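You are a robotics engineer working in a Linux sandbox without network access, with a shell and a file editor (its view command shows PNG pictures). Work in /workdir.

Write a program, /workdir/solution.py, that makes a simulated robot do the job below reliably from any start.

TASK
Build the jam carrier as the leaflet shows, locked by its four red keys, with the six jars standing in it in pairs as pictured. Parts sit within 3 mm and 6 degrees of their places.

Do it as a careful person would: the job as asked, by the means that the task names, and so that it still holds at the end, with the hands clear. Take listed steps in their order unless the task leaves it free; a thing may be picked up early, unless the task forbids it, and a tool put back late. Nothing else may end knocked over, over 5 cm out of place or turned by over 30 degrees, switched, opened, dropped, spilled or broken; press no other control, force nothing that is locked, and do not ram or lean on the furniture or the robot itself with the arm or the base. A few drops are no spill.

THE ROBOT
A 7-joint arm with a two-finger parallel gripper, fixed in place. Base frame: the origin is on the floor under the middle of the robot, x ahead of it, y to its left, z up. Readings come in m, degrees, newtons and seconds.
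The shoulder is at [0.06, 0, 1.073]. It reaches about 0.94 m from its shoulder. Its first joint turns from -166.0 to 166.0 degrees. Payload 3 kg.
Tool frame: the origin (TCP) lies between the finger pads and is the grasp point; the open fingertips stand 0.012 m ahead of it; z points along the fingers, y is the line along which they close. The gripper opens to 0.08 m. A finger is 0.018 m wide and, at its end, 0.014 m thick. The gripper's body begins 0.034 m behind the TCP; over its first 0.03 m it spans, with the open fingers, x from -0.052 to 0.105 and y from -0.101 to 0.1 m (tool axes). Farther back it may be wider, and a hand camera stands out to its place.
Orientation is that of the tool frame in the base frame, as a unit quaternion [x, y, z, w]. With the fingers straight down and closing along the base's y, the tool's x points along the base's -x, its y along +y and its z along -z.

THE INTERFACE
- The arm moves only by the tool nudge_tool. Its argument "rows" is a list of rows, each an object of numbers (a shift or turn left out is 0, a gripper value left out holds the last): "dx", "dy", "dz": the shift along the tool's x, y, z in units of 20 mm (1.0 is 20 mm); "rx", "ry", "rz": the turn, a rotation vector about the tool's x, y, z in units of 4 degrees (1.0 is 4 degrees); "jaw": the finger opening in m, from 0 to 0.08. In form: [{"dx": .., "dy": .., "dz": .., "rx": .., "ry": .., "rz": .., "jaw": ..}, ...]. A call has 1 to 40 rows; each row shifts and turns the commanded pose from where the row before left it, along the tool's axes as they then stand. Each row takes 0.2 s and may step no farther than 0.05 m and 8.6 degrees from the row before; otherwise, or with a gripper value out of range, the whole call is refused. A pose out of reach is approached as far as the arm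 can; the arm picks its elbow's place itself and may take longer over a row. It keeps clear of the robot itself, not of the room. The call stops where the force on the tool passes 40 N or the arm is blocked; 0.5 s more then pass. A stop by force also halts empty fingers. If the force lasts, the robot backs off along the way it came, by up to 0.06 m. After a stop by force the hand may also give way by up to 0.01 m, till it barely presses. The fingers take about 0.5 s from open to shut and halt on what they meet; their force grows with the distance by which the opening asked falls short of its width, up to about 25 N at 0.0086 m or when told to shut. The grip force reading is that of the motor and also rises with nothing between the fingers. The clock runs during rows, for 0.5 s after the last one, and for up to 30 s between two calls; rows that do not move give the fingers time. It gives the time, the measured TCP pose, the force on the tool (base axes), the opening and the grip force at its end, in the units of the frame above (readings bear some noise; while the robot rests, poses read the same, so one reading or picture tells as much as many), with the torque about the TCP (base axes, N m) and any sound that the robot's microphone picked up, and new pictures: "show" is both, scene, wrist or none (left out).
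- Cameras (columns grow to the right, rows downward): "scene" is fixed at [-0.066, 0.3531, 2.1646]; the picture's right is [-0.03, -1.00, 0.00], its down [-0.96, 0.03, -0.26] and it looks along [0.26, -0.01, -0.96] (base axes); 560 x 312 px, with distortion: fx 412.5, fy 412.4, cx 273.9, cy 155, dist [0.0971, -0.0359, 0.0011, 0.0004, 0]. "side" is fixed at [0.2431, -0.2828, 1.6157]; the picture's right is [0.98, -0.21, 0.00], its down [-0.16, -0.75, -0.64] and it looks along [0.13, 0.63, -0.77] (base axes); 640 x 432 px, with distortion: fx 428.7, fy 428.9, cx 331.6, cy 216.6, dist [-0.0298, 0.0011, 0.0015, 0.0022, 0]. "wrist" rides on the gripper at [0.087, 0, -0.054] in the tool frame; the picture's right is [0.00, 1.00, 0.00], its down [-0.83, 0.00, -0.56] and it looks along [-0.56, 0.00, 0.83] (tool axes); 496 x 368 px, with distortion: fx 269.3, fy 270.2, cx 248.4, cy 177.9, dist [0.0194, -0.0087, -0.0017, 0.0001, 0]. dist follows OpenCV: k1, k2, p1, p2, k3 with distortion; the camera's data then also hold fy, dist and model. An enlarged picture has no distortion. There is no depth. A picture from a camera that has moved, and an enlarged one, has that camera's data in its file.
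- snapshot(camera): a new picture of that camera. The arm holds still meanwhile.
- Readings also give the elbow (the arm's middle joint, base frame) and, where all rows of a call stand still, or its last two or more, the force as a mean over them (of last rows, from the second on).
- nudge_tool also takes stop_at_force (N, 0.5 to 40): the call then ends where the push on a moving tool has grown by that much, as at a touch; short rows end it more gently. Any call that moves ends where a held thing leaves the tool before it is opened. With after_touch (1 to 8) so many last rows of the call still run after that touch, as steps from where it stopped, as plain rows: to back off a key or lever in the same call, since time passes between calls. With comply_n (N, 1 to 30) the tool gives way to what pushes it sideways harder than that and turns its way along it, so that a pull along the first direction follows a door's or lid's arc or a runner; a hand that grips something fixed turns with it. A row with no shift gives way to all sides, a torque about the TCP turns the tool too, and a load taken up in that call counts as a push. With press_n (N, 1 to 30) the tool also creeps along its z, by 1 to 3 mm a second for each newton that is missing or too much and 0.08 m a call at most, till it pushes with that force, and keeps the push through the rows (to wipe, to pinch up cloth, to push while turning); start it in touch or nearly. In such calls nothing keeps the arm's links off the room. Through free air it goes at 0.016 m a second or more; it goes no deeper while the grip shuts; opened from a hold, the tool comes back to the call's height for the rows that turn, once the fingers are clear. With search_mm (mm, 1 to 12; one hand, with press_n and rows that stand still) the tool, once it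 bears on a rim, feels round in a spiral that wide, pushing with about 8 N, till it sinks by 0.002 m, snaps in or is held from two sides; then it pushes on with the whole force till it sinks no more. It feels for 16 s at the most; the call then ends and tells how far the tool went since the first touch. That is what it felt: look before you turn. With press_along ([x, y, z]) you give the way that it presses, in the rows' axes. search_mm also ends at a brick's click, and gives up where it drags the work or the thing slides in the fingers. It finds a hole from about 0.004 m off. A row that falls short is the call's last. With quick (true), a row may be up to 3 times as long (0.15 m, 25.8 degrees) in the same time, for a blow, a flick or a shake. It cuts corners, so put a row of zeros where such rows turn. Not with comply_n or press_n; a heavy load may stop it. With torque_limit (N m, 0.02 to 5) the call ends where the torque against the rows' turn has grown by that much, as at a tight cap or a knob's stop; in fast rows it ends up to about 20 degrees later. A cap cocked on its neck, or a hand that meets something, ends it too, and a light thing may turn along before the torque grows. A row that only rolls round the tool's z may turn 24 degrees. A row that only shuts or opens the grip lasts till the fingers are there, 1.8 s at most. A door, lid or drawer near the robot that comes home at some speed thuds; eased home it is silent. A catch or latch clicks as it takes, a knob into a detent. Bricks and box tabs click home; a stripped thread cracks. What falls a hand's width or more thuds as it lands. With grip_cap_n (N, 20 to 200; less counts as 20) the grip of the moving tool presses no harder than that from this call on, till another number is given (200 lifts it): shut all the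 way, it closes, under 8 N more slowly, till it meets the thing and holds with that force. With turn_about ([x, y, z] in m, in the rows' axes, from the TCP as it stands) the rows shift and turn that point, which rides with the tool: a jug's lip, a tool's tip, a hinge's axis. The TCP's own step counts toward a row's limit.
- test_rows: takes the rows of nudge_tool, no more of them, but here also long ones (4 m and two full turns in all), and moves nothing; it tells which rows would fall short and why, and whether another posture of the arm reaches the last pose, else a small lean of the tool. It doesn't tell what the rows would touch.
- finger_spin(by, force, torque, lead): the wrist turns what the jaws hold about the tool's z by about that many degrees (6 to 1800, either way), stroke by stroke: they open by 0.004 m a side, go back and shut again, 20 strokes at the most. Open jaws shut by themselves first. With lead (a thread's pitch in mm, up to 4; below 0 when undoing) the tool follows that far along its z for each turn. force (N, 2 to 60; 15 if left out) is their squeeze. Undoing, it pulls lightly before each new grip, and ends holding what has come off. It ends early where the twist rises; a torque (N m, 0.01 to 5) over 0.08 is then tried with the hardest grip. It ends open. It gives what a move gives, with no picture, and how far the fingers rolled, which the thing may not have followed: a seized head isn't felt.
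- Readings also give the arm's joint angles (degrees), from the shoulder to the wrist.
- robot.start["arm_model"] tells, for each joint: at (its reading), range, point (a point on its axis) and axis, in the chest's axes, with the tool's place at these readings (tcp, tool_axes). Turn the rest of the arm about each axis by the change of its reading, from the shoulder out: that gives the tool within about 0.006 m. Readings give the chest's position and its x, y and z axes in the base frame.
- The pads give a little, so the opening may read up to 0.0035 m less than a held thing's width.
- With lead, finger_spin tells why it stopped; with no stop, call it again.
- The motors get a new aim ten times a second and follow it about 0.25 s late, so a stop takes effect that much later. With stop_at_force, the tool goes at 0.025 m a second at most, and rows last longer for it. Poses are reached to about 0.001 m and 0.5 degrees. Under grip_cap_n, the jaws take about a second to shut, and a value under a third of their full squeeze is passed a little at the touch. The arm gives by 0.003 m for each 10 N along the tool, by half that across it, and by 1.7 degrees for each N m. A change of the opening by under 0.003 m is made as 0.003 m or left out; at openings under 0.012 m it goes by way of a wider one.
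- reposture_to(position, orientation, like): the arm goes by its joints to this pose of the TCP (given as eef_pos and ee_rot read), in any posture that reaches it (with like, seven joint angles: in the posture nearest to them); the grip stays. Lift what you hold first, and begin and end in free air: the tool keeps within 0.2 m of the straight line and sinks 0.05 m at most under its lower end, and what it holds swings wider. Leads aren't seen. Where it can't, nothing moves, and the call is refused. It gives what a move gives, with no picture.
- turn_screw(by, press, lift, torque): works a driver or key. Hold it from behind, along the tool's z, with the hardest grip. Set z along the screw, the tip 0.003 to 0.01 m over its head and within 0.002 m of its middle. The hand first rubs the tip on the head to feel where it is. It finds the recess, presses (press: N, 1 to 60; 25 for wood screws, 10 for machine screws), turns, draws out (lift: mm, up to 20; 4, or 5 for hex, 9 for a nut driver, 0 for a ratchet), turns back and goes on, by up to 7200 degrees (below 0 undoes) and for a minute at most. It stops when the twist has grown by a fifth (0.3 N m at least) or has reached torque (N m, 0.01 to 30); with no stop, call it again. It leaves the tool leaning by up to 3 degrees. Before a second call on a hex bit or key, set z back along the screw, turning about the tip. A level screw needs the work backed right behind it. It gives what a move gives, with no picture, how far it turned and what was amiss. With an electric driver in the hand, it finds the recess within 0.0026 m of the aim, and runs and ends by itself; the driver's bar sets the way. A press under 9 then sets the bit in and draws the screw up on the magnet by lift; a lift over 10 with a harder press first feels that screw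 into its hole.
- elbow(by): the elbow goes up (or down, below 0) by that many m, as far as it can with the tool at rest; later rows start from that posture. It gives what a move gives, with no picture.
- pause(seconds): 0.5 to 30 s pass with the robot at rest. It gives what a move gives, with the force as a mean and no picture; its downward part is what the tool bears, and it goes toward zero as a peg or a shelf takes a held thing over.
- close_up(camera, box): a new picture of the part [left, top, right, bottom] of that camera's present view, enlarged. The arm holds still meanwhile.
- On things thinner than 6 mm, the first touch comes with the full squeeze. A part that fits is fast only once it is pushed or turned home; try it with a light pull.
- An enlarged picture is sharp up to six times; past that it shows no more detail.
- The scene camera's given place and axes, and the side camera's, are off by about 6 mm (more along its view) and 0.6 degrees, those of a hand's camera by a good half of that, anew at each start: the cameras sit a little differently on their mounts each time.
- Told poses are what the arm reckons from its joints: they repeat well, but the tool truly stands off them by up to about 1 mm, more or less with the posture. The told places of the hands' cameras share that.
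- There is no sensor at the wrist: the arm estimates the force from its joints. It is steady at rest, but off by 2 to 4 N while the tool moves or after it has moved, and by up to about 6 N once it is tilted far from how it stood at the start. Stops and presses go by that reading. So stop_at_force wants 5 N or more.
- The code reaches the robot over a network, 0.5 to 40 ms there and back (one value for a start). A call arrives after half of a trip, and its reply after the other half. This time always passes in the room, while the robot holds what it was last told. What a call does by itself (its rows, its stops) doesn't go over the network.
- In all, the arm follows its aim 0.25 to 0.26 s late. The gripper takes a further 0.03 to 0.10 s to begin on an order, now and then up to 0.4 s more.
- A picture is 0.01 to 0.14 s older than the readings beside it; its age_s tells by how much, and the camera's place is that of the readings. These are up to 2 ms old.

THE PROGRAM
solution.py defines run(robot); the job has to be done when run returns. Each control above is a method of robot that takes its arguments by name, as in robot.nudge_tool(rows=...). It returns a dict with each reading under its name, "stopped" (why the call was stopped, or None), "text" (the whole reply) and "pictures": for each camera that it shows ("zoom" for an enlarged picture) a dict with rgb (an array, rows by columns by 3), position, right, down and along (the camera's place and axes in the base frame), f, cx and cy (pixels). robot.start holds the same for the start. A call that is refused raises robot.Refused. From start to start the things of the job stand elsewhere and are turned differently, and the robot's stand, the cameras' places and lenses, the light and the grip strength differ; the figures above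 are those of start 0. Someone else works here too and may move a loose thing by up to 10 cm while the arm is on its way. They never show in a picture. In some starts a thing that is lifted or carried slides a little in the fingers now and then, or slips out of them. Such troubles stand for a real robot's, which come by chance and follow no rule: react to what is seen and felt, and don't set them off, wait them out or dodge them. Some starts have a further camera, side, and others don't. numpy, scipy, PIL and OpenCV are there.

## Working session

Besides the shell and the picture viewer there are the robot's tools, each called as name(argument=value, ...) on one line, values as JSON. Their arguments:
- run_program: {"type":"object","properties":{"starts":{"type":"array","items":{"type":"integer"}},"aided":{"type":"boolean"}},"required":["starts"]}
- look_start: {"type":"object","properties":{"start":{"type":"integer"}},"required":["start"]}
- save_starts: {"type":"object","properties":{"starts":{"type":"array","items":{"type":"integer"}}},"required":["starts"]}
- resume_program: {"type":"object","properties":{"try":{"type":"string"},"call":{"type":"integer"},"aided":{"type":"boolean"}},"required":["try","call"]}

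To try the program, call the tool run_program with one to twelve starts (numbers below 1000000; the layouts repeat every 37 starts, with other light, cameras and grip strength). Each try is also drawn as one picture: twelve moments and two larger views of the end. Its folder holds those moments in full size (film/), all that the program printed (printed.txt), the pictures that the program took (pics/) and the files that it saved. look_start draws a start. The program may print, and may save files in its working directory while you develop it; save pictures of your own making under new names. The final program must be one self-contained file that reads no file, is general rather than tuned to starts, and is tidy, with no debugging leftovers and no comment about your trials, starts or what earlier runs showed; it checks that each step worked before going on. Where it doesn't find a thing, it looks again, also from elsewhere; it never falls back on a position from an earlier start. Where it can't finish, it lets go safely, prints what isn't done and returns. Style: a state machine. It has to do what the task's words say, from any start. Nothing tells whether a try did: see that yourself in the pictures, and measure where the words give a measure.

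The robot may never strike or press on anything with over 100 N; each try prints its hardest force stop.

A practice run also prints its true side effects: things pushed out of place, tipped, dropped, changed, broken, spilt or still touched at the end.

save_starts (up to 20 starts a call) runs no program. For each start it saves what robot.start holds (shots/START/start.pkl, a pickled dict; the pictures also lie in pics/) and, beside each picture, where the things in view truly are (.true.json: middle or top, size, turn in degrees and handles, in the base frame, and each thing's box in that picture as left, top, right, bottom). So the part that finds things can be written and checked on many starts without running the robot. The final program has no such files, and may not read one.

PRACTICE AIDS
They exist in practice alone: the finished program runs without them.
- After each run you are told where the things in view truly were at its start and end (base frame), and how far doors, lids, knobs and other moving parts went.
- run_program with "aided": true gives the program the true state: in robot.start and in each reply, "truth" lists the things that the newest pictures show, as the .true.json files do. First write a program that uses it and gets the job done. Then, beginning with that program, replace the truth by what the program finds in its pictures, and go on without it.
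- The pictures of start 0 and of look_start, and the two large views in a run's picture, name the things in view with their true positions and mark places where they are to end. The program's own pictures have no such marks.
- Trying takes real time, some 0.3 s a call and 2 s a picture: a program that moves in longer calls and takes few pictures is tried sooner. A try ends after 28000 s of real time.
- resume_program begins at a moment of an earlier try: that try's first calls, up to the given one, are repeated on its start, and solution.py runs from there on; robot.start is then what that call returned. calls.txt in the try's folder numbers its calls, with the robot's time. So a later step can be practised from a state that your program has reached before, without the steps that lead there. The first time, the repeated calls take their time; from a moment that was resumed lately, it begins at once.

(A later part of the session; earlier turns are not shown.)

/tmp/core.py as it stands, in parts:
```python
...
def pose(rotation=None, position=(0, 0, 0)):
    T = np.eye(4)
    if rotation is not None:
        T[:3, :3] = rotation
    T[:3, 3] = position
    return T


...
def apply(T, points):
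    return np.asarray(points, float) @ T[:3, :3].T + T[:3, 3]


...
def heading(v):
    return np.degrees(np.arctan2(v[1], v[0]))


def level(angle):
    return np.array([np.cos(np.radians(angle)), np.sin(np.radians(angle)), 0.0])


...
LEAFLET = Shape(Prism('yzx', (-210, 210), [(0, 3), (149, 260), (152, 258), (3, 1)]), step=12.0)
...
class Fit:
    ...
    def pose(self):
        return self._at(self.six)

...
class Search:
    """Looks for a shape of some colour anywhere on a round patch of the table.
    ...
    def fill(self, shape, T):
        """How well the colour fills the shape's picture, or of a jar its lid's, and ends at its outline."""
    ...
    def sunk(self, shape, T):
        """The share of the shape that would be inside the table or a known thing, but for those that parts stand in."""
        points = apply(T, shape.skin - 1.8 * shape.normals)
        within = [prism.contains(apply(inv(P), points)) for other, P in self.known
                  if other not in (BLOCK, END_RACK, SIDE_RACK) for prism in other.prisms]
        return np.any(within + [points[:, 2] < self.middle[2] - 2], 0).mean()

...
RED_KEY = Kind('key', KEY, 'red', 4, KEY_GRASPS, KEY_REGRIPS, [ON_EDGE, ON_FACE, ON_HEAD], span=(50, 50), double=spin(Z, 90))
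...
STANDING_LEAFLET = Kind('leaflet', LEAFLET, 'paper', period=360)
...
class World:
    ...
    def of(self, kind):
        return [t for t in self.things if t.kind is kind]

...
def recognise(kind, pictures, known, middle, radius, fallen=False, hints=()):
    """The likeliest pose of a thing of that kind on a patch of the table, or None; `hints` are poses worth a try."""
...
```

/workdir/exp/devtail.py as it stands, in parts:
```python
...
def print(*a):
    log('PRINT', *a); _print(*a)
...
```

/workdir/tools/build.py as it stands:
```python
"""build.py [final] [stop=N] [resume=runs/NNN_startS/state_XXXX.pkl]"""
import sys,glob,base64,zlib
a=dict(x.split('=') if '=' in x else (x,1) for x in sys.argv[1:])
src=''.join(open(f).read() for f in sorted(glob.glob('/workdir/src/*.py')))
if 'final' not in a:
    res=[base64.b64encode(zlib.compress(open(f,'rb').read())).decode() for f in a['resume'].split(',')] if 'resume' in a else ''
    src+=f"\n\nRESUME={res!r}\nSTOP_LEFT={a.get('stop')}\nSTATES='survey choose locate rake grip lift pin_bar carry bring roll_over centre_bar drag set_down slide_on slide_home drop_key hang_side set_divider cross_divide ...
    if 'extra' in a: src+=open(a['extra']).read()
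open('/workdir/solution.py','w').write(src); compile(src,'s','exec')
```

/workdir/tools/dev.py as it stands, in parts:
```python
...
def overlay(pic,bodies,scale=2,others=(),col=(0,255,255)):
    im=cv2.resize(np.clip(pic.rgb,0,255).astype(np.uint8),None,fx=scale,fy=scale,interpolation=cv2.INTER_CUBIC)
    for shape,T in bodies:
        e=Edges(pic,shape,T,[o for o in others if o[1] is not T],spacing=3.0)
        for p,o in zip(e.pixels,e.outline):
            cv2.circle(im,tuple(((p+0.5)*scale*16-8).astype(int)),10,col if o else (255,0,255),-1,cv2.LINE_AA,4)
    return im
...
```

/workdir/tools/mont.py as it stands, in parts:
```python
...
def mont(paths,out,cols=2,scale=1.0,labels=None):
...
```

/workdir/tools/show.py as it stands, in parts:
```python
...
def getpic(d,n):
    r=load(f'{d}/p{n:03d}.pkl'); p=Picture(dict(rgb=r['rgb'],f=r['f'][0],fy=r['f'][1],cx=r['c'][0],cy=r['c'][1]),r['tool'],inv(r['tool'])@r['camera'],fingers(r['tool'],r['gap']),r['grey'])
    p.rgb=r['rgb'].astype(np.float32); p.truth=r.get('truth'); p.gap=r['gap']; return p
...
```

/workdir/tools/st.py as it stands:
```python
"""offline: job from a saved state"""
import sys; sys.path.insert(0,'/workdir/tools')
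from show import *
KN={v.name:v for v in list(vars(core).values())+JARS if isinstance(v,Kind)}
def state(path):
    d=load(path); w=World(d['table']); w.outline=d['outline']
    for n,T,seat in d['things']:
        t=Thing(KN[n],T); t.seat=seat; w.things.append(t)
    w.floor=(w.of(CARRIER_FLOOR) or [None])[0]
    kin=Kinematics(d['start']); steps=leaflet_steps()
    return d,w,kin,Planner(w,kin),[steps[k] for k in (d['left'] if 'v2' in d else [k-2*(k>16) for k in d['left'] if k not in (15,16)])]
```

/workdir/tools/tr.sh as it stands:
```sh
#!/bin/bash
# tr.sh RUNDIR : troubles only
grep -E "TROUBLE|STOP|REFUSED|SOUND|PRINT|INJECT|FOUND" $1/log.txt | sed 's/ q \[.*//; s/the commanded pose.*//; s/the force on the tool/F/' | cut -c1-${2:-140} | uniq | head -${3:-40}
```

```bash
cd /workdir && sed -n 13,60p tools/survtest.py | cut -c1-220; cat > /tmp/l1.py <<'E'
import sys; sys.path.insert(0,'/workdir/tools')
from st import *
d='runs/019_start1'
s,w,kin,P,steps=state(sorted(glob.glob(d+'/state_0*.pkl'))[0])
pics=[getpic(d,n) for n in range(1,9)]
for p in pics: p.camera=p.tool@s['mount']; p.grey=s['grey']
_f=Search.fit; L=[]
def fit(self,shape,g,t):
    f=_f(self,shape,g,t); L.append((f.merit,f.support,self.fill(shape,f.pose),self.sunk(shape,f.pose),apply(f.pose,shape.middle),heading(f.pose[:3,0]),f.pose)); return f
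Search.fit=fit
lf=w.of(STANDING_LEAFLET)[0]; print(lf.middle,heading(lf.pose[:3,0]))
known=[(t.shape,t.pose,t.kind.colour) for t in w.things if t is not lf and t.kind is not RED_KEY]
behind=np.r_[kin.shoulder[:2],w.table]+870*level(heading(lf.middle-kin.shoulder))
T=recognise(STANDING_LEAFLET,pics,known,behind,300)
for x in sorted(L,key=lambda x:-x[0])[:6]: print('m %.2f sup %.2f fill %.2f sunk %.2f'%x[:4],x[4:6])
mont([overlay(p,[(LEAFLET,T)],1)[::-1,::-1].copy() for p in pics[:6]],'/workdir/pics/m.png',3)
E
OMP_NUM_THREADS=1 python /tmp/l1.py
```

```text
    for p in pics: p.camera=p.tool@s['mount']; p.grey=s['grey']
    sc=s['cams']['scene']; eye,along=np.array(sc['position'])*1000,np.array(sc['along'])
    ahead=heading(eye+along*(740-eye[2])/along[2]-kin.shoulder); o=lambda r: np.r_[kin.shoulder[:2],w.table]+r*level(ahead)
    return w,pics,o
DIRS=[d for d in sorted(glob.glob('runs/0*')) if int(d[5:8])>=19 and os.path.exists(d+'/p008.pkl') and glob.glob(d+'/state_0*.pkl')]
if __name__=='__main__':
    for d in DIRS[int(sys.argv[1])::int(sys.argv[2])] if sys.argv[1].isdigit() else sys.argv[1:]:
        w,pics,o=survey(d); tr=truth(int(d.split('start')[1])%37)
        W=World(w.table); out=[]; t=time.time(); errs=[]
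        for kind in KINDS:
            for k in range(kind.count):
                T=recognise(kind,pics,W.known(),*((o(870),300) if kind is STANDING_LEAFLET else (o(600),650)))
                if T is None: out.append(kind.name+' NONE'); continue
                th=W.add(kind,T)
                if kind in (STANDING_LEAFLET,KEY_BLOCK):
                    e=np.linalg.norm(th.middle-w.of(kind)[0].middle)
                    if e>3: out.append(f'{kind.name} {e:.0f}')
        for x in tr:
            word=[k for k in ('floor','end','side','short','long','bar','key','damson','quince','tomato') if k in x['name'].split()]
            if not word: continue
            c=[t.middle for t in W.things if t.kind.name.split()[0]==word[0] and t.kind is not KEY_BLOCK]
            e=min([np.linalg.norm((m-np.array(x['centre'])*1000)[:2]) for m in c]+[999])
            if e>(7 if word[0]=='key' else 3.5): out.append(f'{word[0]} {e:.0f}')
        print(d,'%.0fs'%(time.time()-t),out,flush=True)
[689.09 736.04 871.67] -38.501580653502806
m 0.80 sup 0.81 fill 0.80 sunk 0.00 (array([742.04, 693.21, 872.14]), np.float64(-38.534273438497586))
m 0.62 sup 0.51 fill 0.73 sunk 0.00 (array([621.4 , 603.65, 871.52]), np.float64(141.52277207367996))
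```

View /workdir/pics/m.png

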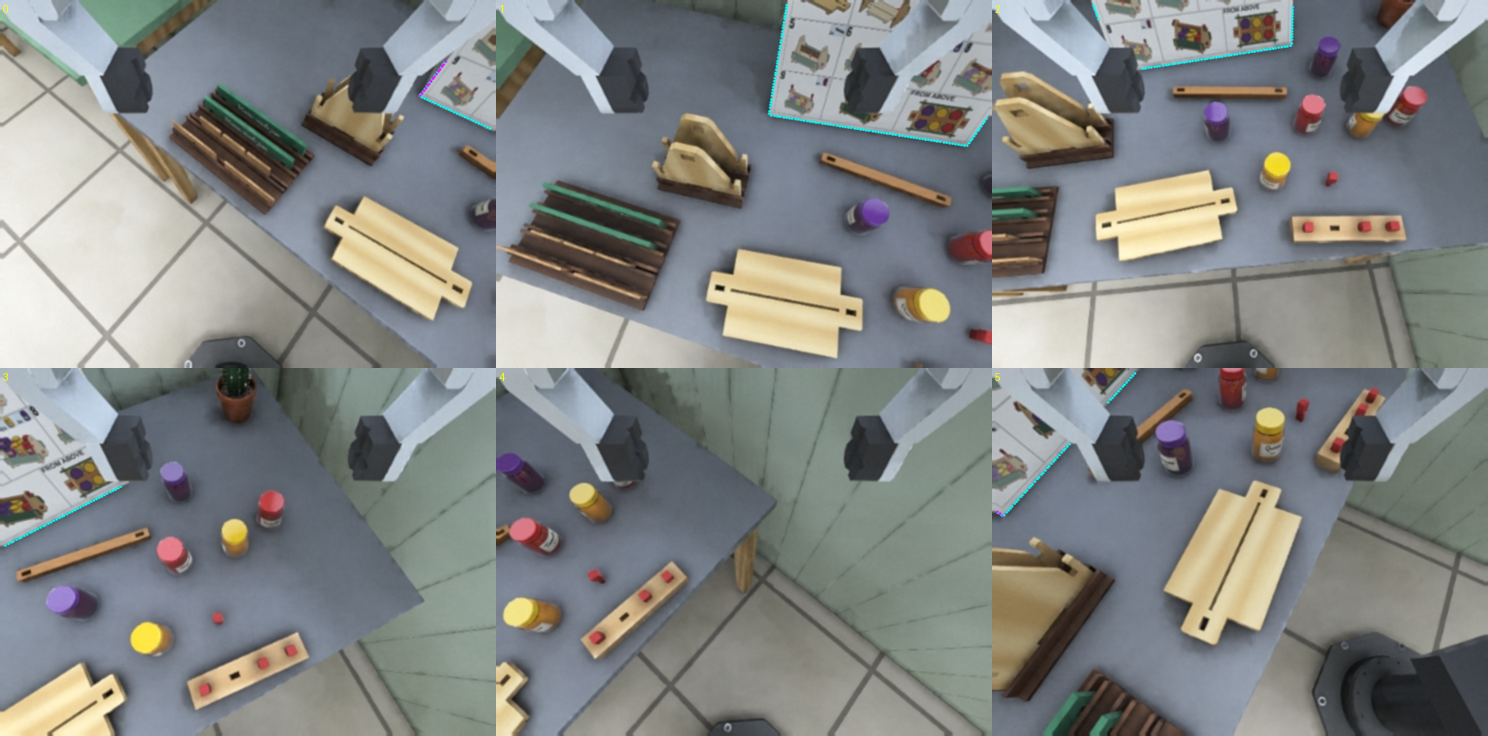

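```bash
cd /workdir && python tools/build.py && python -c "import runpy; runpy.run_path('solution.py')" && grep -c "INJECT" solution.py; cp -r src /tmp/src_030; du -sh runs; df -h /workdir | tail -1
```

```text
0
9.7G	runs
/dev/vda        252G   12G   70G  14% /
```

run_program(starts=[41,47,48,49,50,53,55])

```text
start 41: the program ran to its end; ended at 1399 s after 971 calls; force stops 0; side effects: none; picture: runs/030_start41/film.png
truly, at the start (base frame, m): carrier floor middle [0.534, 0.508, 0.752], turned 133.0 degrees; carrier end middle [0.354, 0.66, 0.827], turned -45.0 degrees; carrier side middle [0.198, 0.614, 0.771], turned -50.0 degrees; short divider middle [0.092, 0.616, 0.766], turned -50.0 degrees; carrier end middle [0.39, 0.695, 0.827], turned -45.0 degrees; carrier side middle [0.229, 0.64, 0.771], turned -50.0 degrees; short divider middle [0.183, 0.508, 0.766], turned -50.0 degrees; long divider middle [0.168, 0.588, 0.769], turned -50.0 degrees; handle bar middle [0.409, 0.352, 0.748], turned -174.0 degrees; wooden key middle [0.467, 0.245, 0.759], turned -59.0 degrees; wooden key middle [0.51, 0.111, 0.759], turned 58.0 degrees; wooden key middle [0.514, 0.072, 0.759], turned -83.0 degrees; wooden key middle [0.687, 0.106, 0.759], turned -137.0 degrees; damson jam jar middle [0.723, 0.219, 0.777], turned -94.0 degrees; damson jam jar middle [0.574, 0.279, 0.777], turned -133.0 degrees; quince jam jar middle [0.696, 0.019, 0.777], turned -35.0 degrees
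truly, at the end (base frame, m): carrier floor middle [0.66, 0.362, 0.752], turned 124.0 degrees; carrier end middle [0.713, 0.282, 0.819], turned 34.0 degrees; carrier side middle [0.607, 0.326, 0.787], turned -56.0 degrees; short divider middle [0.677, 0.336, 0.782], turned 32.0 degrees; carrier end middle [0.607, 0.441, 0.819], turned -146.0 degrees; carrier side middle [0.713, 0.397, 0.787], turned 124.0 degrees; short divider middle [0.643, 0.387, 0.782], turned 33.0 degrees; long divider middle [0.659, 0.362, 0.779], turned -56.0 degrees; handle bar middle [0.66, 0.361, 0.875], turned -57.0 degrees; wooden key middle [0.721, 0.27, 0.882], turned 124.0 degrees; wooden key middle [0.72, 0.271, 0.763], turned -56.0 degrees; wooden key middle [0.6, 0.453, 0.763], turned 124.0 degrees; wooden key middle [0.6, 0.452, 0.882], turned 124.0 degrees; damson jam jar middle [0.72, 0.327, 0.801], turned -91.0 degrees; damson jam jar middle [0.667, 0.293, 0.801], turned 120.0 degrees; quince jam jar middle [0.633, 0.344, 0.801], turned -87.0 degrees
steps left 0 troubles 1

start 47: the program ran to its end; ended at 1122 s after 804 calls; force stops 0; side effects: none; picture: runs/030_start47/film.png
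truly, at the start (base frame, m): carrier floor middle [0.44, 0.517, 0.752], turned 78.0 degrees; carrier end middle [0.261, 0.709, 0.827], turned -54.0 degrees; carrier side middle [0.112, 0.642, 0.771], turned -46.0 degrees; short divider middle [0.005, 0.637, 0.766], turned -46.0 degrees; carrier end middle [0.301, 0.738, 0.827], turned -54.0 degrees; carrier side middle [0.141, 0.67, 0.771], turned -46.0 degrees; short divider middle [0.104, 0.535, 0.766], turned -46.0 degrees; long divider middle [0.083, 0.614, 0.769], turned -46.0 degrees; handle bar middle [0.271, 0.388, 0.748], turned -36.0 degrees; wooden key middle [0.575, 0.297, 0.759], turned -164.0 degrees; wooden key middle [0.448, 0.222, 0.763], turned -47.0 degrees; wooden key middle [0.643, 0.219, 0.759], turned -107.0 degrees; wooden key middle [0.637, 0.145, 0.759], turned 73.0 degrees; damson jam jar middle [0.723, 0.44, 0.777], turned 134.0 degrees; damson jam jar middle [0.528, 0.343, 0.777], turned 43.0 degrees; quince jam jar middle [0.75, 0.151, 0.777], turned 87.0 degrees
truly, at the end (base frame, m): carrier floor middle [0.457, 0.46, 0.752], turned 159.0 degrees; carrier end middle [0.546, 0.426, 0.819], turned 69.0 degrees; carrier side middle [0.435, 0.4, 0.787], turned -21.0 degrees; short divider middle [0.486, 0.448, 0.782], turned -113.0 degrees; carrier end middle [0.368, 0.494, 0.819], turned -111.0 degrees; carrier side middle [0.48, 0.52, 0.787], turned 159.0 degrees; short divider middle [0.428, 0.47, 0.782], turned -111.0 degrees; long divider middle [0.457, 0.46, 0.779], turned 159.0 degrees; handle bar middle [0.457, 0.46, 0.875], turned 159.0 degrees; wooden key middle [0.355, 0.498, 0.763], turned 160.0 degrees; wooden key middle [0.355, 0.498, 0.882], turned -21.0 degrees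; wooden key middle [0.559, 0.421, 0.882], turned -21.0 degrees; wooden key middle [0.559, 0.421, 0.763], turned 159.0 degrees; damson jam jar middle [0.503, 0.407, 0.801], turned 111.0 degrees; damson jam jar middle [0.526, 0.467, 0.801], turned 113.0 degrees; quince jam jar middle [0.446, 0.429, 0.801], turned -95.0 degrees
steps left 0 troubles 1

start 48: the program ran to its end; ended at 1088 s after 844 calls; force stops 0; side effects: none; picture: runs/030_start48/film.png
truly, at the start (base frame, m): carrier floor middle [0.284, 0.464, 0.752], turned -142.0 degrees; carrier end middle [0.197, 0.742, 0.827], turned -29.0 degrees; carrier side middle [0.015, 0.605, 0.771], turned -44.0 degrees; short divider middle [-0.092, 0.598, 0.766], turned -44.0 degrees; carrier end middle [0.221, 0.786, 0.827], turned -29.0 degrees; carrier side middle [0.043, 0.634, 0.771], turned -44.0 degrees; short divider middle [0.009, 0.498, 0.766], turned -44.0 degrees; long divider middle [-0.013, 0.577, 0.769], turned -44.0 degrees; handle bar middle [0.199, 0.306, 0.748], turned -47.0 degrees; wooden key middle [0.347, 0.159, 0.759], turned -76.0 degrees; wooden key middle [0.382, 0.121, 0.759], turned 110.0 degrees; wooden key middle [0.448, 0.196, 0.748], turned 68.0 degrees; wooden key middle [0.475, 0.105, 0.763], turned -46.0 degrees; damson jam jar middle [0.601, 0.342, 0.777], turned 0.0 degrees; damson jam jar middle [0.419, 0.28, 0.777], turned -50.0 degrees; quince jam jar middle [0.58, 0.096, 0.777], turned -68.0 degrees
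truly, at the end (base frame, m): carrier floor middle [0.32, 0.499, 0.752], turned -52.0 degrees; carrier end middle [0.378, 0.424, 0.819], turned 38.0 degrees; carrier side middle [0.269, 0.46, 0.787], turned -52.0 degrees; short divider middle [0.338, 0.476, 0.782], turned -142.0 degrees; carrier end middle [0.261, 0.575, 0.819], turned -142.0 degrees; carrier side middle [0.37, 0.539, 0.787], turned 128.0 degrees; short divider middle [0.3, 0.524, 0.782], turned -142.0 degrees; long divider middle [0.319, 0.5, 0.779], turned 128.0 degrees; handle bar middle [0.319, 0.5, 0.875], turned -52.0 degrees; wooden key middle [0.252, 0.585, 0.763], turned 128.0 degrees; wooden key middle [0.387, 0.414, 0.763], turned 129.0 degrees; wooden key middle [0.386, 0.414, 0.882], turned -52.0 degrees; wooden key middle [0.251, 0.586, 0.882], turned -52.0 degrees; damson jam jar middle [0.333, 0.431, 0.801], turned 57.0 degrees; damson jam jar middle [0.383, 0.471, 0.801], turned -55.0 degrees; quince jam jar middle [0.345, 0.519, 0.801], turned 172.0 degrees
steps left 0 troubles 1

start 49: the program ran to its end; ended at 1088 s after 806 calls; force stops 0; side effects: none; picture: runs/030_start49/film.png
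truly, at the start (base frame, m): carrier floor middle [0.422, 0.559, 0.752], turned 147.0 degrees; carrier end middle [0.265, 0.756, 0.827], turned -38.0 degrees; carrier side middle [0.152, 0.701, 0.771], turned -45.0 degrees; short divider middle [0.045, 0.695, 0.766], turned -45.0 degrees; carrier end middle [0.295, 0.796, 0.827], turned -38.0 degrees; carrier side middle [0.18, 0.729, 0.771], turned -45.0 degrees; short divider middle [0.145, 0.594, 0.766], turned -45.0 degrees; long divider middle [0.124, 0.673, 0.769], turned -45.0 degrees; handle bar middle [0.325, 0.452, 0.748], turned -37.0 degrees; wooden key middle [0.482, 0.33, 0.759], turned 143.0 degrees; wooden key middle [0.628, 0.221, 0.759], turned -35.0 degrees; wooden key middle [0.518, 0.167, 0.759], turned -172.0 degrees; wooden key middle [0.595, 0.09, 0.759], turned 114.0 degrees; damson jam jar middle [0.76, 0.386, 0.777], turned -149.0 degrees; damson jam jar middle [0.598, 0.341, 0.777], turned 5.0 degrees; quince jam jar middle [0.739, 0.132, 0.777], turned -19.0 degrees
truly, at the end (base frame, m): carrier floor middle [0.542, 0.519, 0.752], turned 137.0 degrees; carrier end middle [0.612, 0.454, 0.819], turned 47.0 degrees; carrier side middle [0.498, 0.472, 0.787], turned -43.0 degrees; short divider middle [0.564, 0.499, 0.782], turned -135.0 degrees; carrier end middle [0.472, 0.584, 0.819], turned -133.0 degrees; carrier side middle [0.585, 0.566, 0.787], turned 137.0 degrees; short divider middle [0.52, 0.54, 0.782], turned -133.0 degrees; long divider middle [0.542, 0.519, 0.779], turned 137.0 degrees; handle bar middle [0.542, 0.519, 0.875], turned -43.0 degrees; wooden key middle [0.462, 0.593, 0.763], turned 137.0 degrees; wooden key middle [0.463, 0.593, 0.882], turned 137.0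 degrees; wooden key middle [0.622, 0.445, 0.763], turned -43.0 degrees; wooden key middle [0.622, 0.444, 0.882], turned 137.0 degrees; damson jam jar middle [0.565, 0.455, 0.801], turned -155.0 degrees; damson jam jar middle [0.608, 0.501, 0.801], turned -157.0 degrees; quince jam jar middle [0.566, 0.542, 0.801], turned 9.0 degrees
steps left 0 troubles 0

start 50: the program ran to its end; ended at 1237 s after 874 calls; force stops 0; side effects: none; picture: runs/030_start50/film.png
truly, at the start (base frame, m): carrier floor middle [0.481, 0.481, 0.752], turned 66.0 degrees; carrier end middle [0.356, 0.686, 0.827], turned -41.0 degrees; carrier side middle [0.196, 0.583, 0.771], turned -48.0 degrees; short divider middle [0.089, 0.582, 0.766], turned -48.0 degrees; carrier end middle [0.389, 0.723, 0.827], turned -41.0 degrees; carrier side middle [0.225, 0.61, 0.771], turned -48.0 degrees; short divider middle [0.184, 0.477, 0.766], turned -48.0 degrees; long divider middle [0.166, 0.556, 0.769], turned -48.0 degrees; handle bar middle [0.37, 0.332, 0.748], turned -40.0 degrees; wooden key middle [0.552, 0.239, 0.759], turned 172.0 degrees; wooden key middle [0.501, 0.22, 0.759], turned -49.0 degrees; wooden key middle [0.612, 0.081, 0.763], turned -45.0 degrees; wooden key middle [0.683, 0.048, 0.763], turned -45.0 degrees; damson jam jar middle [0.697, 0.262, 0.777], turned 12.0 degrees; damson jam jar middle [0.559, 0.316, 0.777], turned 31.0 degrees; quince jam jar middle [0.717, -0.022, 0.777], turned 93.0 degrees
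truly, at the end (base frame, m): carrier floor middle [0.54, 0.461, 0.752], turned 145.0 degrees; carrier end middle [0.619, 0.406, 0.819], turned -125.0 degrees; carrier side middle [0.503, 0.408, 0.787], turned 145.0 degrees; short divider middle [0.564, 0.443, 0.782], turned 55.0 degrees; carrier end middle [0.461, 0.515, 0.819], turned 55.0 degrees; carrier side middle [0.576, 0.514, 0.787], turned 145.0 degrees; short divider middle [0.514, 0.478, 0.782], turned 55.0 degrees; long divider middle [0.54, 0.461, 0.779], turned -35.0 degrees; handle bar middle [0.54, 0.461, 0.875], turned 145.0 degrees; wooden key middle [0.63, 0.399, 0.763], turned -35.0 degrees; wooden key middle [0.45, 0.523, 0.763], turned 146.0 degrees; wooden key middle [0.45, 0.523, 0.882], turned -35.0 degrees; wooden key middle [0.63, 0.399, 0.882], turned 145.0 degrees; damson jam jar middle [0.609, 0.452, 0.801], turned -144.0 degrees; damson jam jar middle [0.572, 0.4, 0.801], turned -156.0 degrees; quince jam jar middle [0.56, 0.488, 0.801], turned -49.0 degrees
steps left 0 troubles 2

start 53: the program ran to its end; ended at 1081 s after 786 calls; force stops 0; side effects: none; picture: runs/030_start53/film.png
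truly, at the start (base frame, m): carrier floor middle [0.459, 0.51, 0.752], turned 97.0 degrees; carrier end middle [0.242, 0.788, 0.827], turned -66.0 degrees; carrier side middle [0.147, 0.657, 0.771], turned -48.0 degrees; short divider middle [0.04, 0.656, 0.766], turned -48.0 degrees; carrier end middle [0.288, 0.808, 0.827], turned -66.0 degrees; carrier side middle [0.177, 0.684, 0.771], turned -48.0 degrees; short divider middle [0.135, 0.551, 0.766], turned -48.0 degrees; long divider middle [0.117, 0.631, 0.769], turned -48.0 degrees; handle bar middle [0.309, 0.354, 0.748], turned -50.0 degrees; wooden key middle [0.522, 0.222, 0.759], turned 62.0 degrees; wooden key middle [0.488, 0.264, 0.759], turned 162.0 degrees; wooden key middle [0.53, 0.153, 0.763], turned -45.0 degrees; wooden key middle [0.599, 0.267, 0.759], turned 7.0 degrees; damson jam jar middle [0.787, 0.408, 0.777], turned -11.0 degrees; damson jam jar middle [0.552, 0.313, 0.777], turned 72.0 degrees; quince jam jar middle [0.729, 0.099, 0.777], turned -94.0 degrees
truly, at the end (base frame, m): carrier floor middle [0.419, 0.562, 0.752], turned -175.0 degrees; carrier end middle [0.514, 0.57, 0.819], turned -86.0 degrees; carrier side middle [0.424, 0.498, 0.787], turned 5.0 degrees; short divider middle [0.45, 0.564, 0.782], turned -86.0 degrees; carrier end middle [0.325, 0.555, 0.82], turned -85.0 degrees; carrier side middle [0.414, 0.626, 0.787], turned -175.0 degrees; short divider middle [0.39, 0.56, 0.782], turned 94.0 degrees; long divider middle [0.42, 0.562, 0.779], turned -176.0 degrees; handle bar middle [0.42, 0.562, 0.876], turned -175.0 degrees; wooden key middle [0.528, 0.571, 0.763], turned -176.0 degrees; wooden key middle [0.31, 0.553, 0.763], turned -175.0 degrees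; wooden key middle [0.312, 0.554, 0.883], turned 5.0 degrees; wooden key middle [0.529, 0.571, 0.882], turned 5.0 degrees; damson jam jar middle [0.484, 0.535, 0.801], turned -12.0 degrees; damson jam jar middle [0.479, 0.599, 0.801], turned 106.0 degrees; quince jam jar middle [0.42, 0.595, 0.801], turned -60.0 degrees
steps left 0 troubles 3

start 55: the program ran to its end; ended at 1114 s after 811 calls; force stops 0; side effects: none; picture: runs/030_start55/film.png
truly, at the start (base frame, m): carrier floor middle [0.665, 0.067, 0.752], turned 4.0 degrees; carrier end middle [0.717, 0.271, 0.827], turned -73.0 degrees; carrier side middle [0.577, 0.36, 0.771], turned -93.0 degrees; short divider middle [0.5, 0.435, 0.766], turned -93.0 degrees; carrier end middle [0.765, 0.286, 0.827], turned -73.0 degrees; carrier side middle [0.617, 0.359, 0.771], turned -93.0 degrees; short divider middle [0.493, 0.293, 0.766], turned -93.0 degrees; long divider middle [0.537, 0.362, 0.769], turned -93.0 degrees; handle bar middle [0.442, 0.027, 0.748], turned -95.0 degrees; wooden key middle [0.591, -0.23, 0.759], turned -30.0 degrees; wooden key middle [0.49, -0.128, 0.759], turned -85.0 degrees; wooden key middle [0.45, -0.276, 0.759], turned 123.0 degrees; wooden key middle [0.49, -0.375, 0.763], turned -90.0 degrees; damson jam jar middle [0.67, -0.297, 0.777], turned -136.0 degrees; damson jam jar middle [0.586, -0.109, 0.777], turned -116.0 degrees; quince jam jar middle [0.584, -0.42, 0.777], turned -94.0 degrees
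truly, at the end (base frame, m): carrier floor middle [0.721, 0.019, 0.752], turned -77.0 degrees; carrier end middle [0.699, 0.111, 0.82], turned -167.0 degrees; carrier side middle [0.783, 0.034, 0.787], turned 103.0 degrees; short divider middle [0.713, 0.049, 0.782], turned 12.0 degrees; carrier end middle [0.742, -0.074, 0.82], turned -167.0 degrees; carrier side middle [0.658, 0.005, 0.787], turned 103.0 degrees; short divider middle [0.727, -0.011, 0.782], turned 13.0 degrees; long divider middle [0.721, 0.019, 0.779], turned -77.0 degrees; handle bar middle [0.72, 0.02, 0.876], turned 103.0 degrees; wooden key middle [0.746, -0.087, 0.763], turned -77.0 degrees; wooden key middle [0.696, 0.125, 0.763], turned -77.0 degrees; wooden key middle [0.745, -0.086, 0.883], turned -77.0 degrees; wooden key middle [0.696, 0.126, 0.883], turned -76.0 degrees; damson jam jar middle [0.736, 0.086, 0.801], turned 3.0 degrees; damson jam jar middle [0.675, 0.071, 0.801], turned -86.0 degrees; quince jam jar middle [0.751, 0.027, 0.801], turned -121.0 degrees
steps left 0 troubles 1
```

```bash
cd /workdir; for s in 41 47 48 49 50 53 55; do echo "--- $s"; tools/tr.sh runs/030_start$s 130 30 | grep -v "FOUND key \[\(9\|11\|13\|15\),"; done
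```

```text
--- 41
TROUBLE the damson jar is not where it was call 79 pic 31
FOUND damson jar [32, 33, 34] (array([799.7, 264.4, 776.9]), 'up', array([0., -0., 1.]))
FOUND damson jar [35, 36] (array([799.5, 264.2, 776.9]), 'up', array([0., -0., 1.]))
STOP nudge_tool stopped in row 6: F changed by as much as was asked; 
FOUND key [91, 92] (array([474.7, 489.7, 760.]), 'up', array([0., -0., -1.]))
FOUND key [105, 106] (array([424.6, 490.6, 748.2]), 'up', array([0., 1., 0.]))
--- 47
STOP nudge_tool stopped in row 7: the held thing left the tool; 
TROUBLE the bar is not in the fingers call 605 pic 192
FOUND bar [193, 194, 195] (array([270.7, 390.1, 747.7]), 'up', array([0., -0., 1.]))
REFUSED reposture_to it found no way there; nothing moved [-8.301858303582035, -47.310544952611195, 55.0, 161.2709493317487, 53.29
FOUND bar [196, 197] (array([270.3, 390.2, 749.]), 'up', array([0., 0., 1.]))
--- 48
FOUND key [49, 50] (array([700.7, 164.9, 747.9]), 'up', array([-1., 0., 0.]))
TROUBLE the quince jar is not where it was call 470 pic 143
FOUND quince jar [144, 145, 146] (array([509.9, 470.2, 776.7]), 'up', array([-0., -0., 1.]))
FOUND quince jar [147, 148] (array([509.8, 470.7, 776.9]), 'up', array([-0., 0., 1.]))
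--- 49
STOP nudge_tool stopped in row 6: F changed by as much as was asked; 
--- 50
TROUBLE the quince jar is not where it was call 51 pic 23
FOUND quince jar [24, 25] (array([676.9, 476.9, 777.]), 'up', array([0., 0., 1.]))
FOUND quince jar [26, 27] (array([675.5, 476.1, 777.4]), 'up', array([-0., 0., 1.]))
STOP nudge_tool stopped in row 5: the held thing left the tool; 
TROUBLE the arm was stopped on its way: stopped in row 5: the held thing left the tool; 
FOUND key [226, 227, 228] (array([710.2, 81.5, 748.]), 'up', array([-1., 0., 0.]))
FOUND key [229, 230] (array([710.1, 81.9, 748.8]), 'up', array([-1., 0., -0.]))
--- 53
TROUBLE the long divider does not go in call 319 pic 104
TROUBLE the carrier is not where it was call 326 pic 106
TROUBLE the long divider does not go in call 351 pic 115
--- 55
TROUBLE the quince jar is not where it was call 33 pic 17
FOUND quince jar [18, 19, 20] (array([742.5, -95.1, 776.6]), 'up', array([-0., -0., 1.]))
FOUND quince jar [21, 22] (array([742.3, -95.1, 777.3]), 'up', array([-0., -0., 1.]))
```

View /workdir/runs/030_start41/film.png

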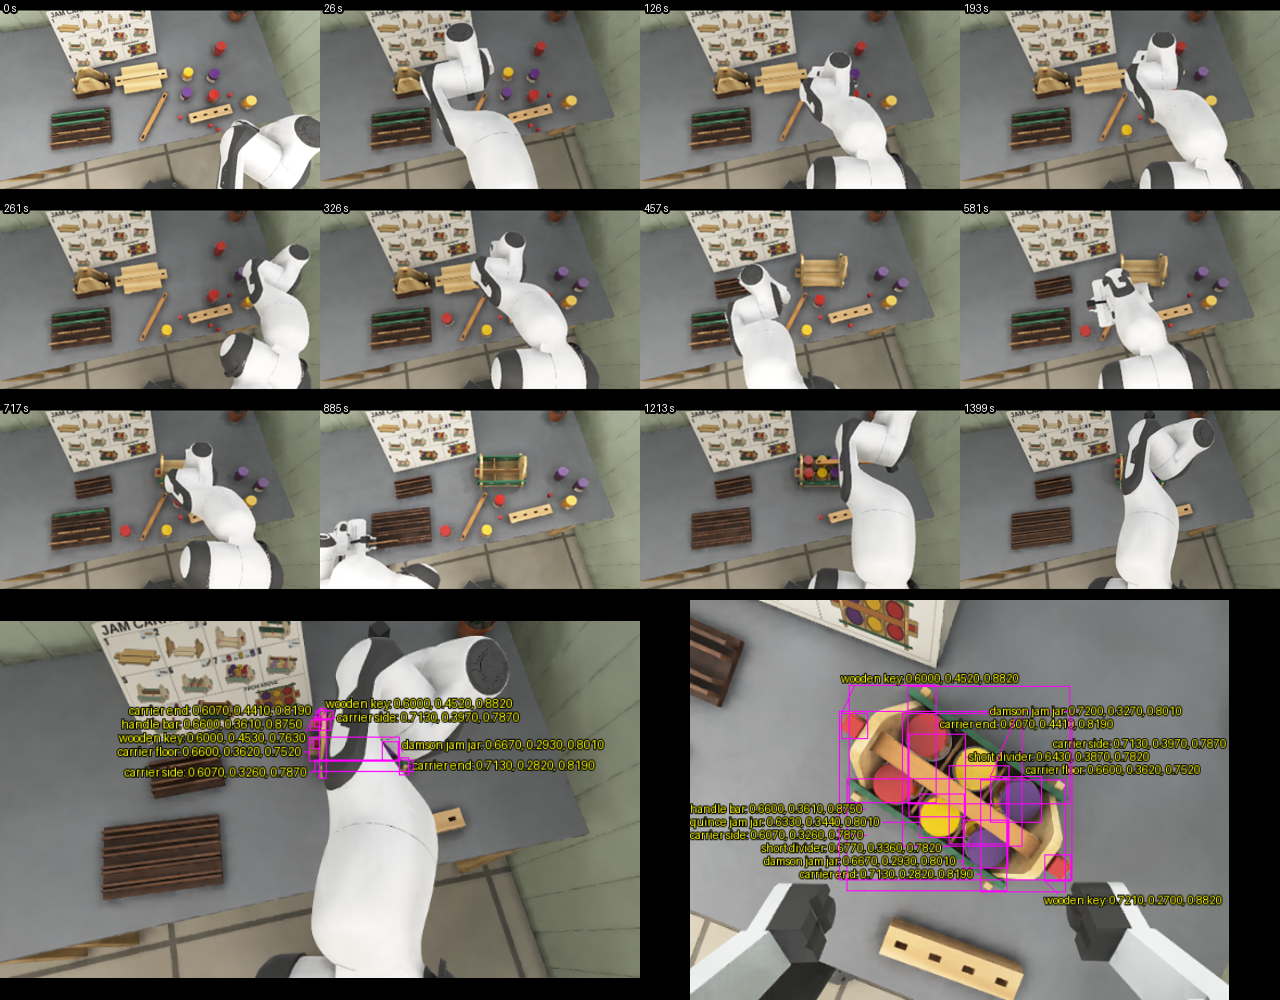

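```bash
cd /workdir; ls; wc -l src/*.py; grep -n -E "==|TROUBLE|STOP|REFUSED" runs/030_start53/log.txt | grep -n -B6 -A14 "does not go in" | cut -c1-200 | head -90
```

```text
exp
pics
runs
shots
solution.py
src
start0
tools
   291 src/a_geometry.py
   391 src/b_vision.py
   284 src/c_arm.py
   256 src/d_world.py
   502 src/e_plan.py
   753 src/f_job.py
  2477 total
83-249:== locate long divider call 297 t 413.9 cpu 116 mb 312 q [40. 33. 9. 85. -6. 63. -41.]
84-254:== grip long divider call 305 t 422.7 cpu 116 mb 312 q [67. 41. 20. 103. -21. 40. -33.]
85-257:== lift long divider call 307 t 425.4 cpu 116 mb 312 q [68. 44. 19. 102. -22. 38. -32.]
86-259:== carry long divider call 308 t 427.6 cpu 116 mb 312 q [67. 40. 21. 103. -20. 40. -33.]
87-261:== bring long divider call 309 t 427.6 cpu 116 mb 312 q [67. 40. 21. 103. -20. 40. -33.]
88-262:== set_divider long divider call 312 t 435.6 cpu 117 mb 312 q [56. 41. -9. 86. 7. 54. 55.]
89:273:TROUBLE the long divider does not go in call 319 pic 104
90-274:== recover long divider call 319 t 443.4 cpu 118 mb 312 q [59. 49. -12. 88. 12. 44. 76.]
91-277:TROUBLE the carrier is not where it was call 326 pic 106
92-278:== recover long divider call 326 t 453.4 cpu 118 mb 312 q [40. 18. 5. 107. -2. 55. -44.]
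93-280:== search long divider call 328 t 456.0 cpu 118 mb 312 q [40. 17. 6. 104. -2. 59. -44.]
94-283:== carry long divider call 339 t 471.5 cpu 120 mb 312 q [49. 11. 2. 118. -1. 52. -46.]
95-286:== put_away long divider call 340 t 471.5 cpu 121 mb 312 q [49. 11. 2. 118. -1. 52. -46.]
96-287:== bring long divider call 340 t 471.5 cpu 121 mb 312 q [49. 11. 2. 118. -1. 52. -46.]
97-288:== slot_in long divider call 342 t 478.7 cpu 121 mb 312 q [78. 29. 5. 119. 40. 22. 94.]
98:298:TROUBLE the long divider does not go in call 351 pic 115
99-299:== recover long divider call 351 t 499.0 cpu 122 mb 312 q [74. 35. 10. 117. 45. 18. 87.]
100-301:== put_away long divider call 353 t 502.0 cpu 122 mb 312 q [77. 22. 5. 121. 38. 27. 97.]
101-302:== bring long divider call 353 t 502.0 cpu 122 mb 312 q [77. 22. 5. 121. 38. 27. 97.]
102-303:== slot_in long divider call 355 t 508.9 cpu 122 mb 312 q [80. 45. 14. 86. -26. 70. -28.]
103-314:== release long divider call 365 t 530.0 cpu 123 mb 312 q [80. 50. 13. 84. -28. 67. -27.]
104-315:== verify long divider call 369 t 533.3 cpu 123 mb 312 q [78. 41. 15. 85. -25. 75. -30.]
105-317:== choose left 11 call 369 t 533.3 cpu 123 mb 312 q [78. 41. 15. 85. -25. 75. -30.]
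106-318:== locate long divider call 369 t 533.3 cpu 123 mb 312 q [78. 41. 15. 85. -25. 75. -30.]
107-323:== grip long divider call 378 t 542.2 cpu 124 mb 312 q [70. 40. 17. 103. -17. 39. -35.]
108-326:== lift long divider call 380 t 544.9 cpu 124 mb 312 q [72. 43. 15. 102. -17. 37. -36.]
109-328:== carry long divider call 381 t 546.8 cpu 124 mb 312 q [71. 39. 16. 103. -16. 40. -36.]
110-330:== bring long divider call 382 t 546.8 cpu 124 mb 312 q [71. 39. 16. 103. -16. 40. -36.]
111-331:== set_divider long divider call 385 t 554.1 cpu 125 mb 312 q [59. 36. -3. 94. 2. 50. 27.]
112-342:== release long divider call 392 t 564.5 cpu 125 mb 312 q [60. 45. -6. 94. 7. 40. 47.]
```

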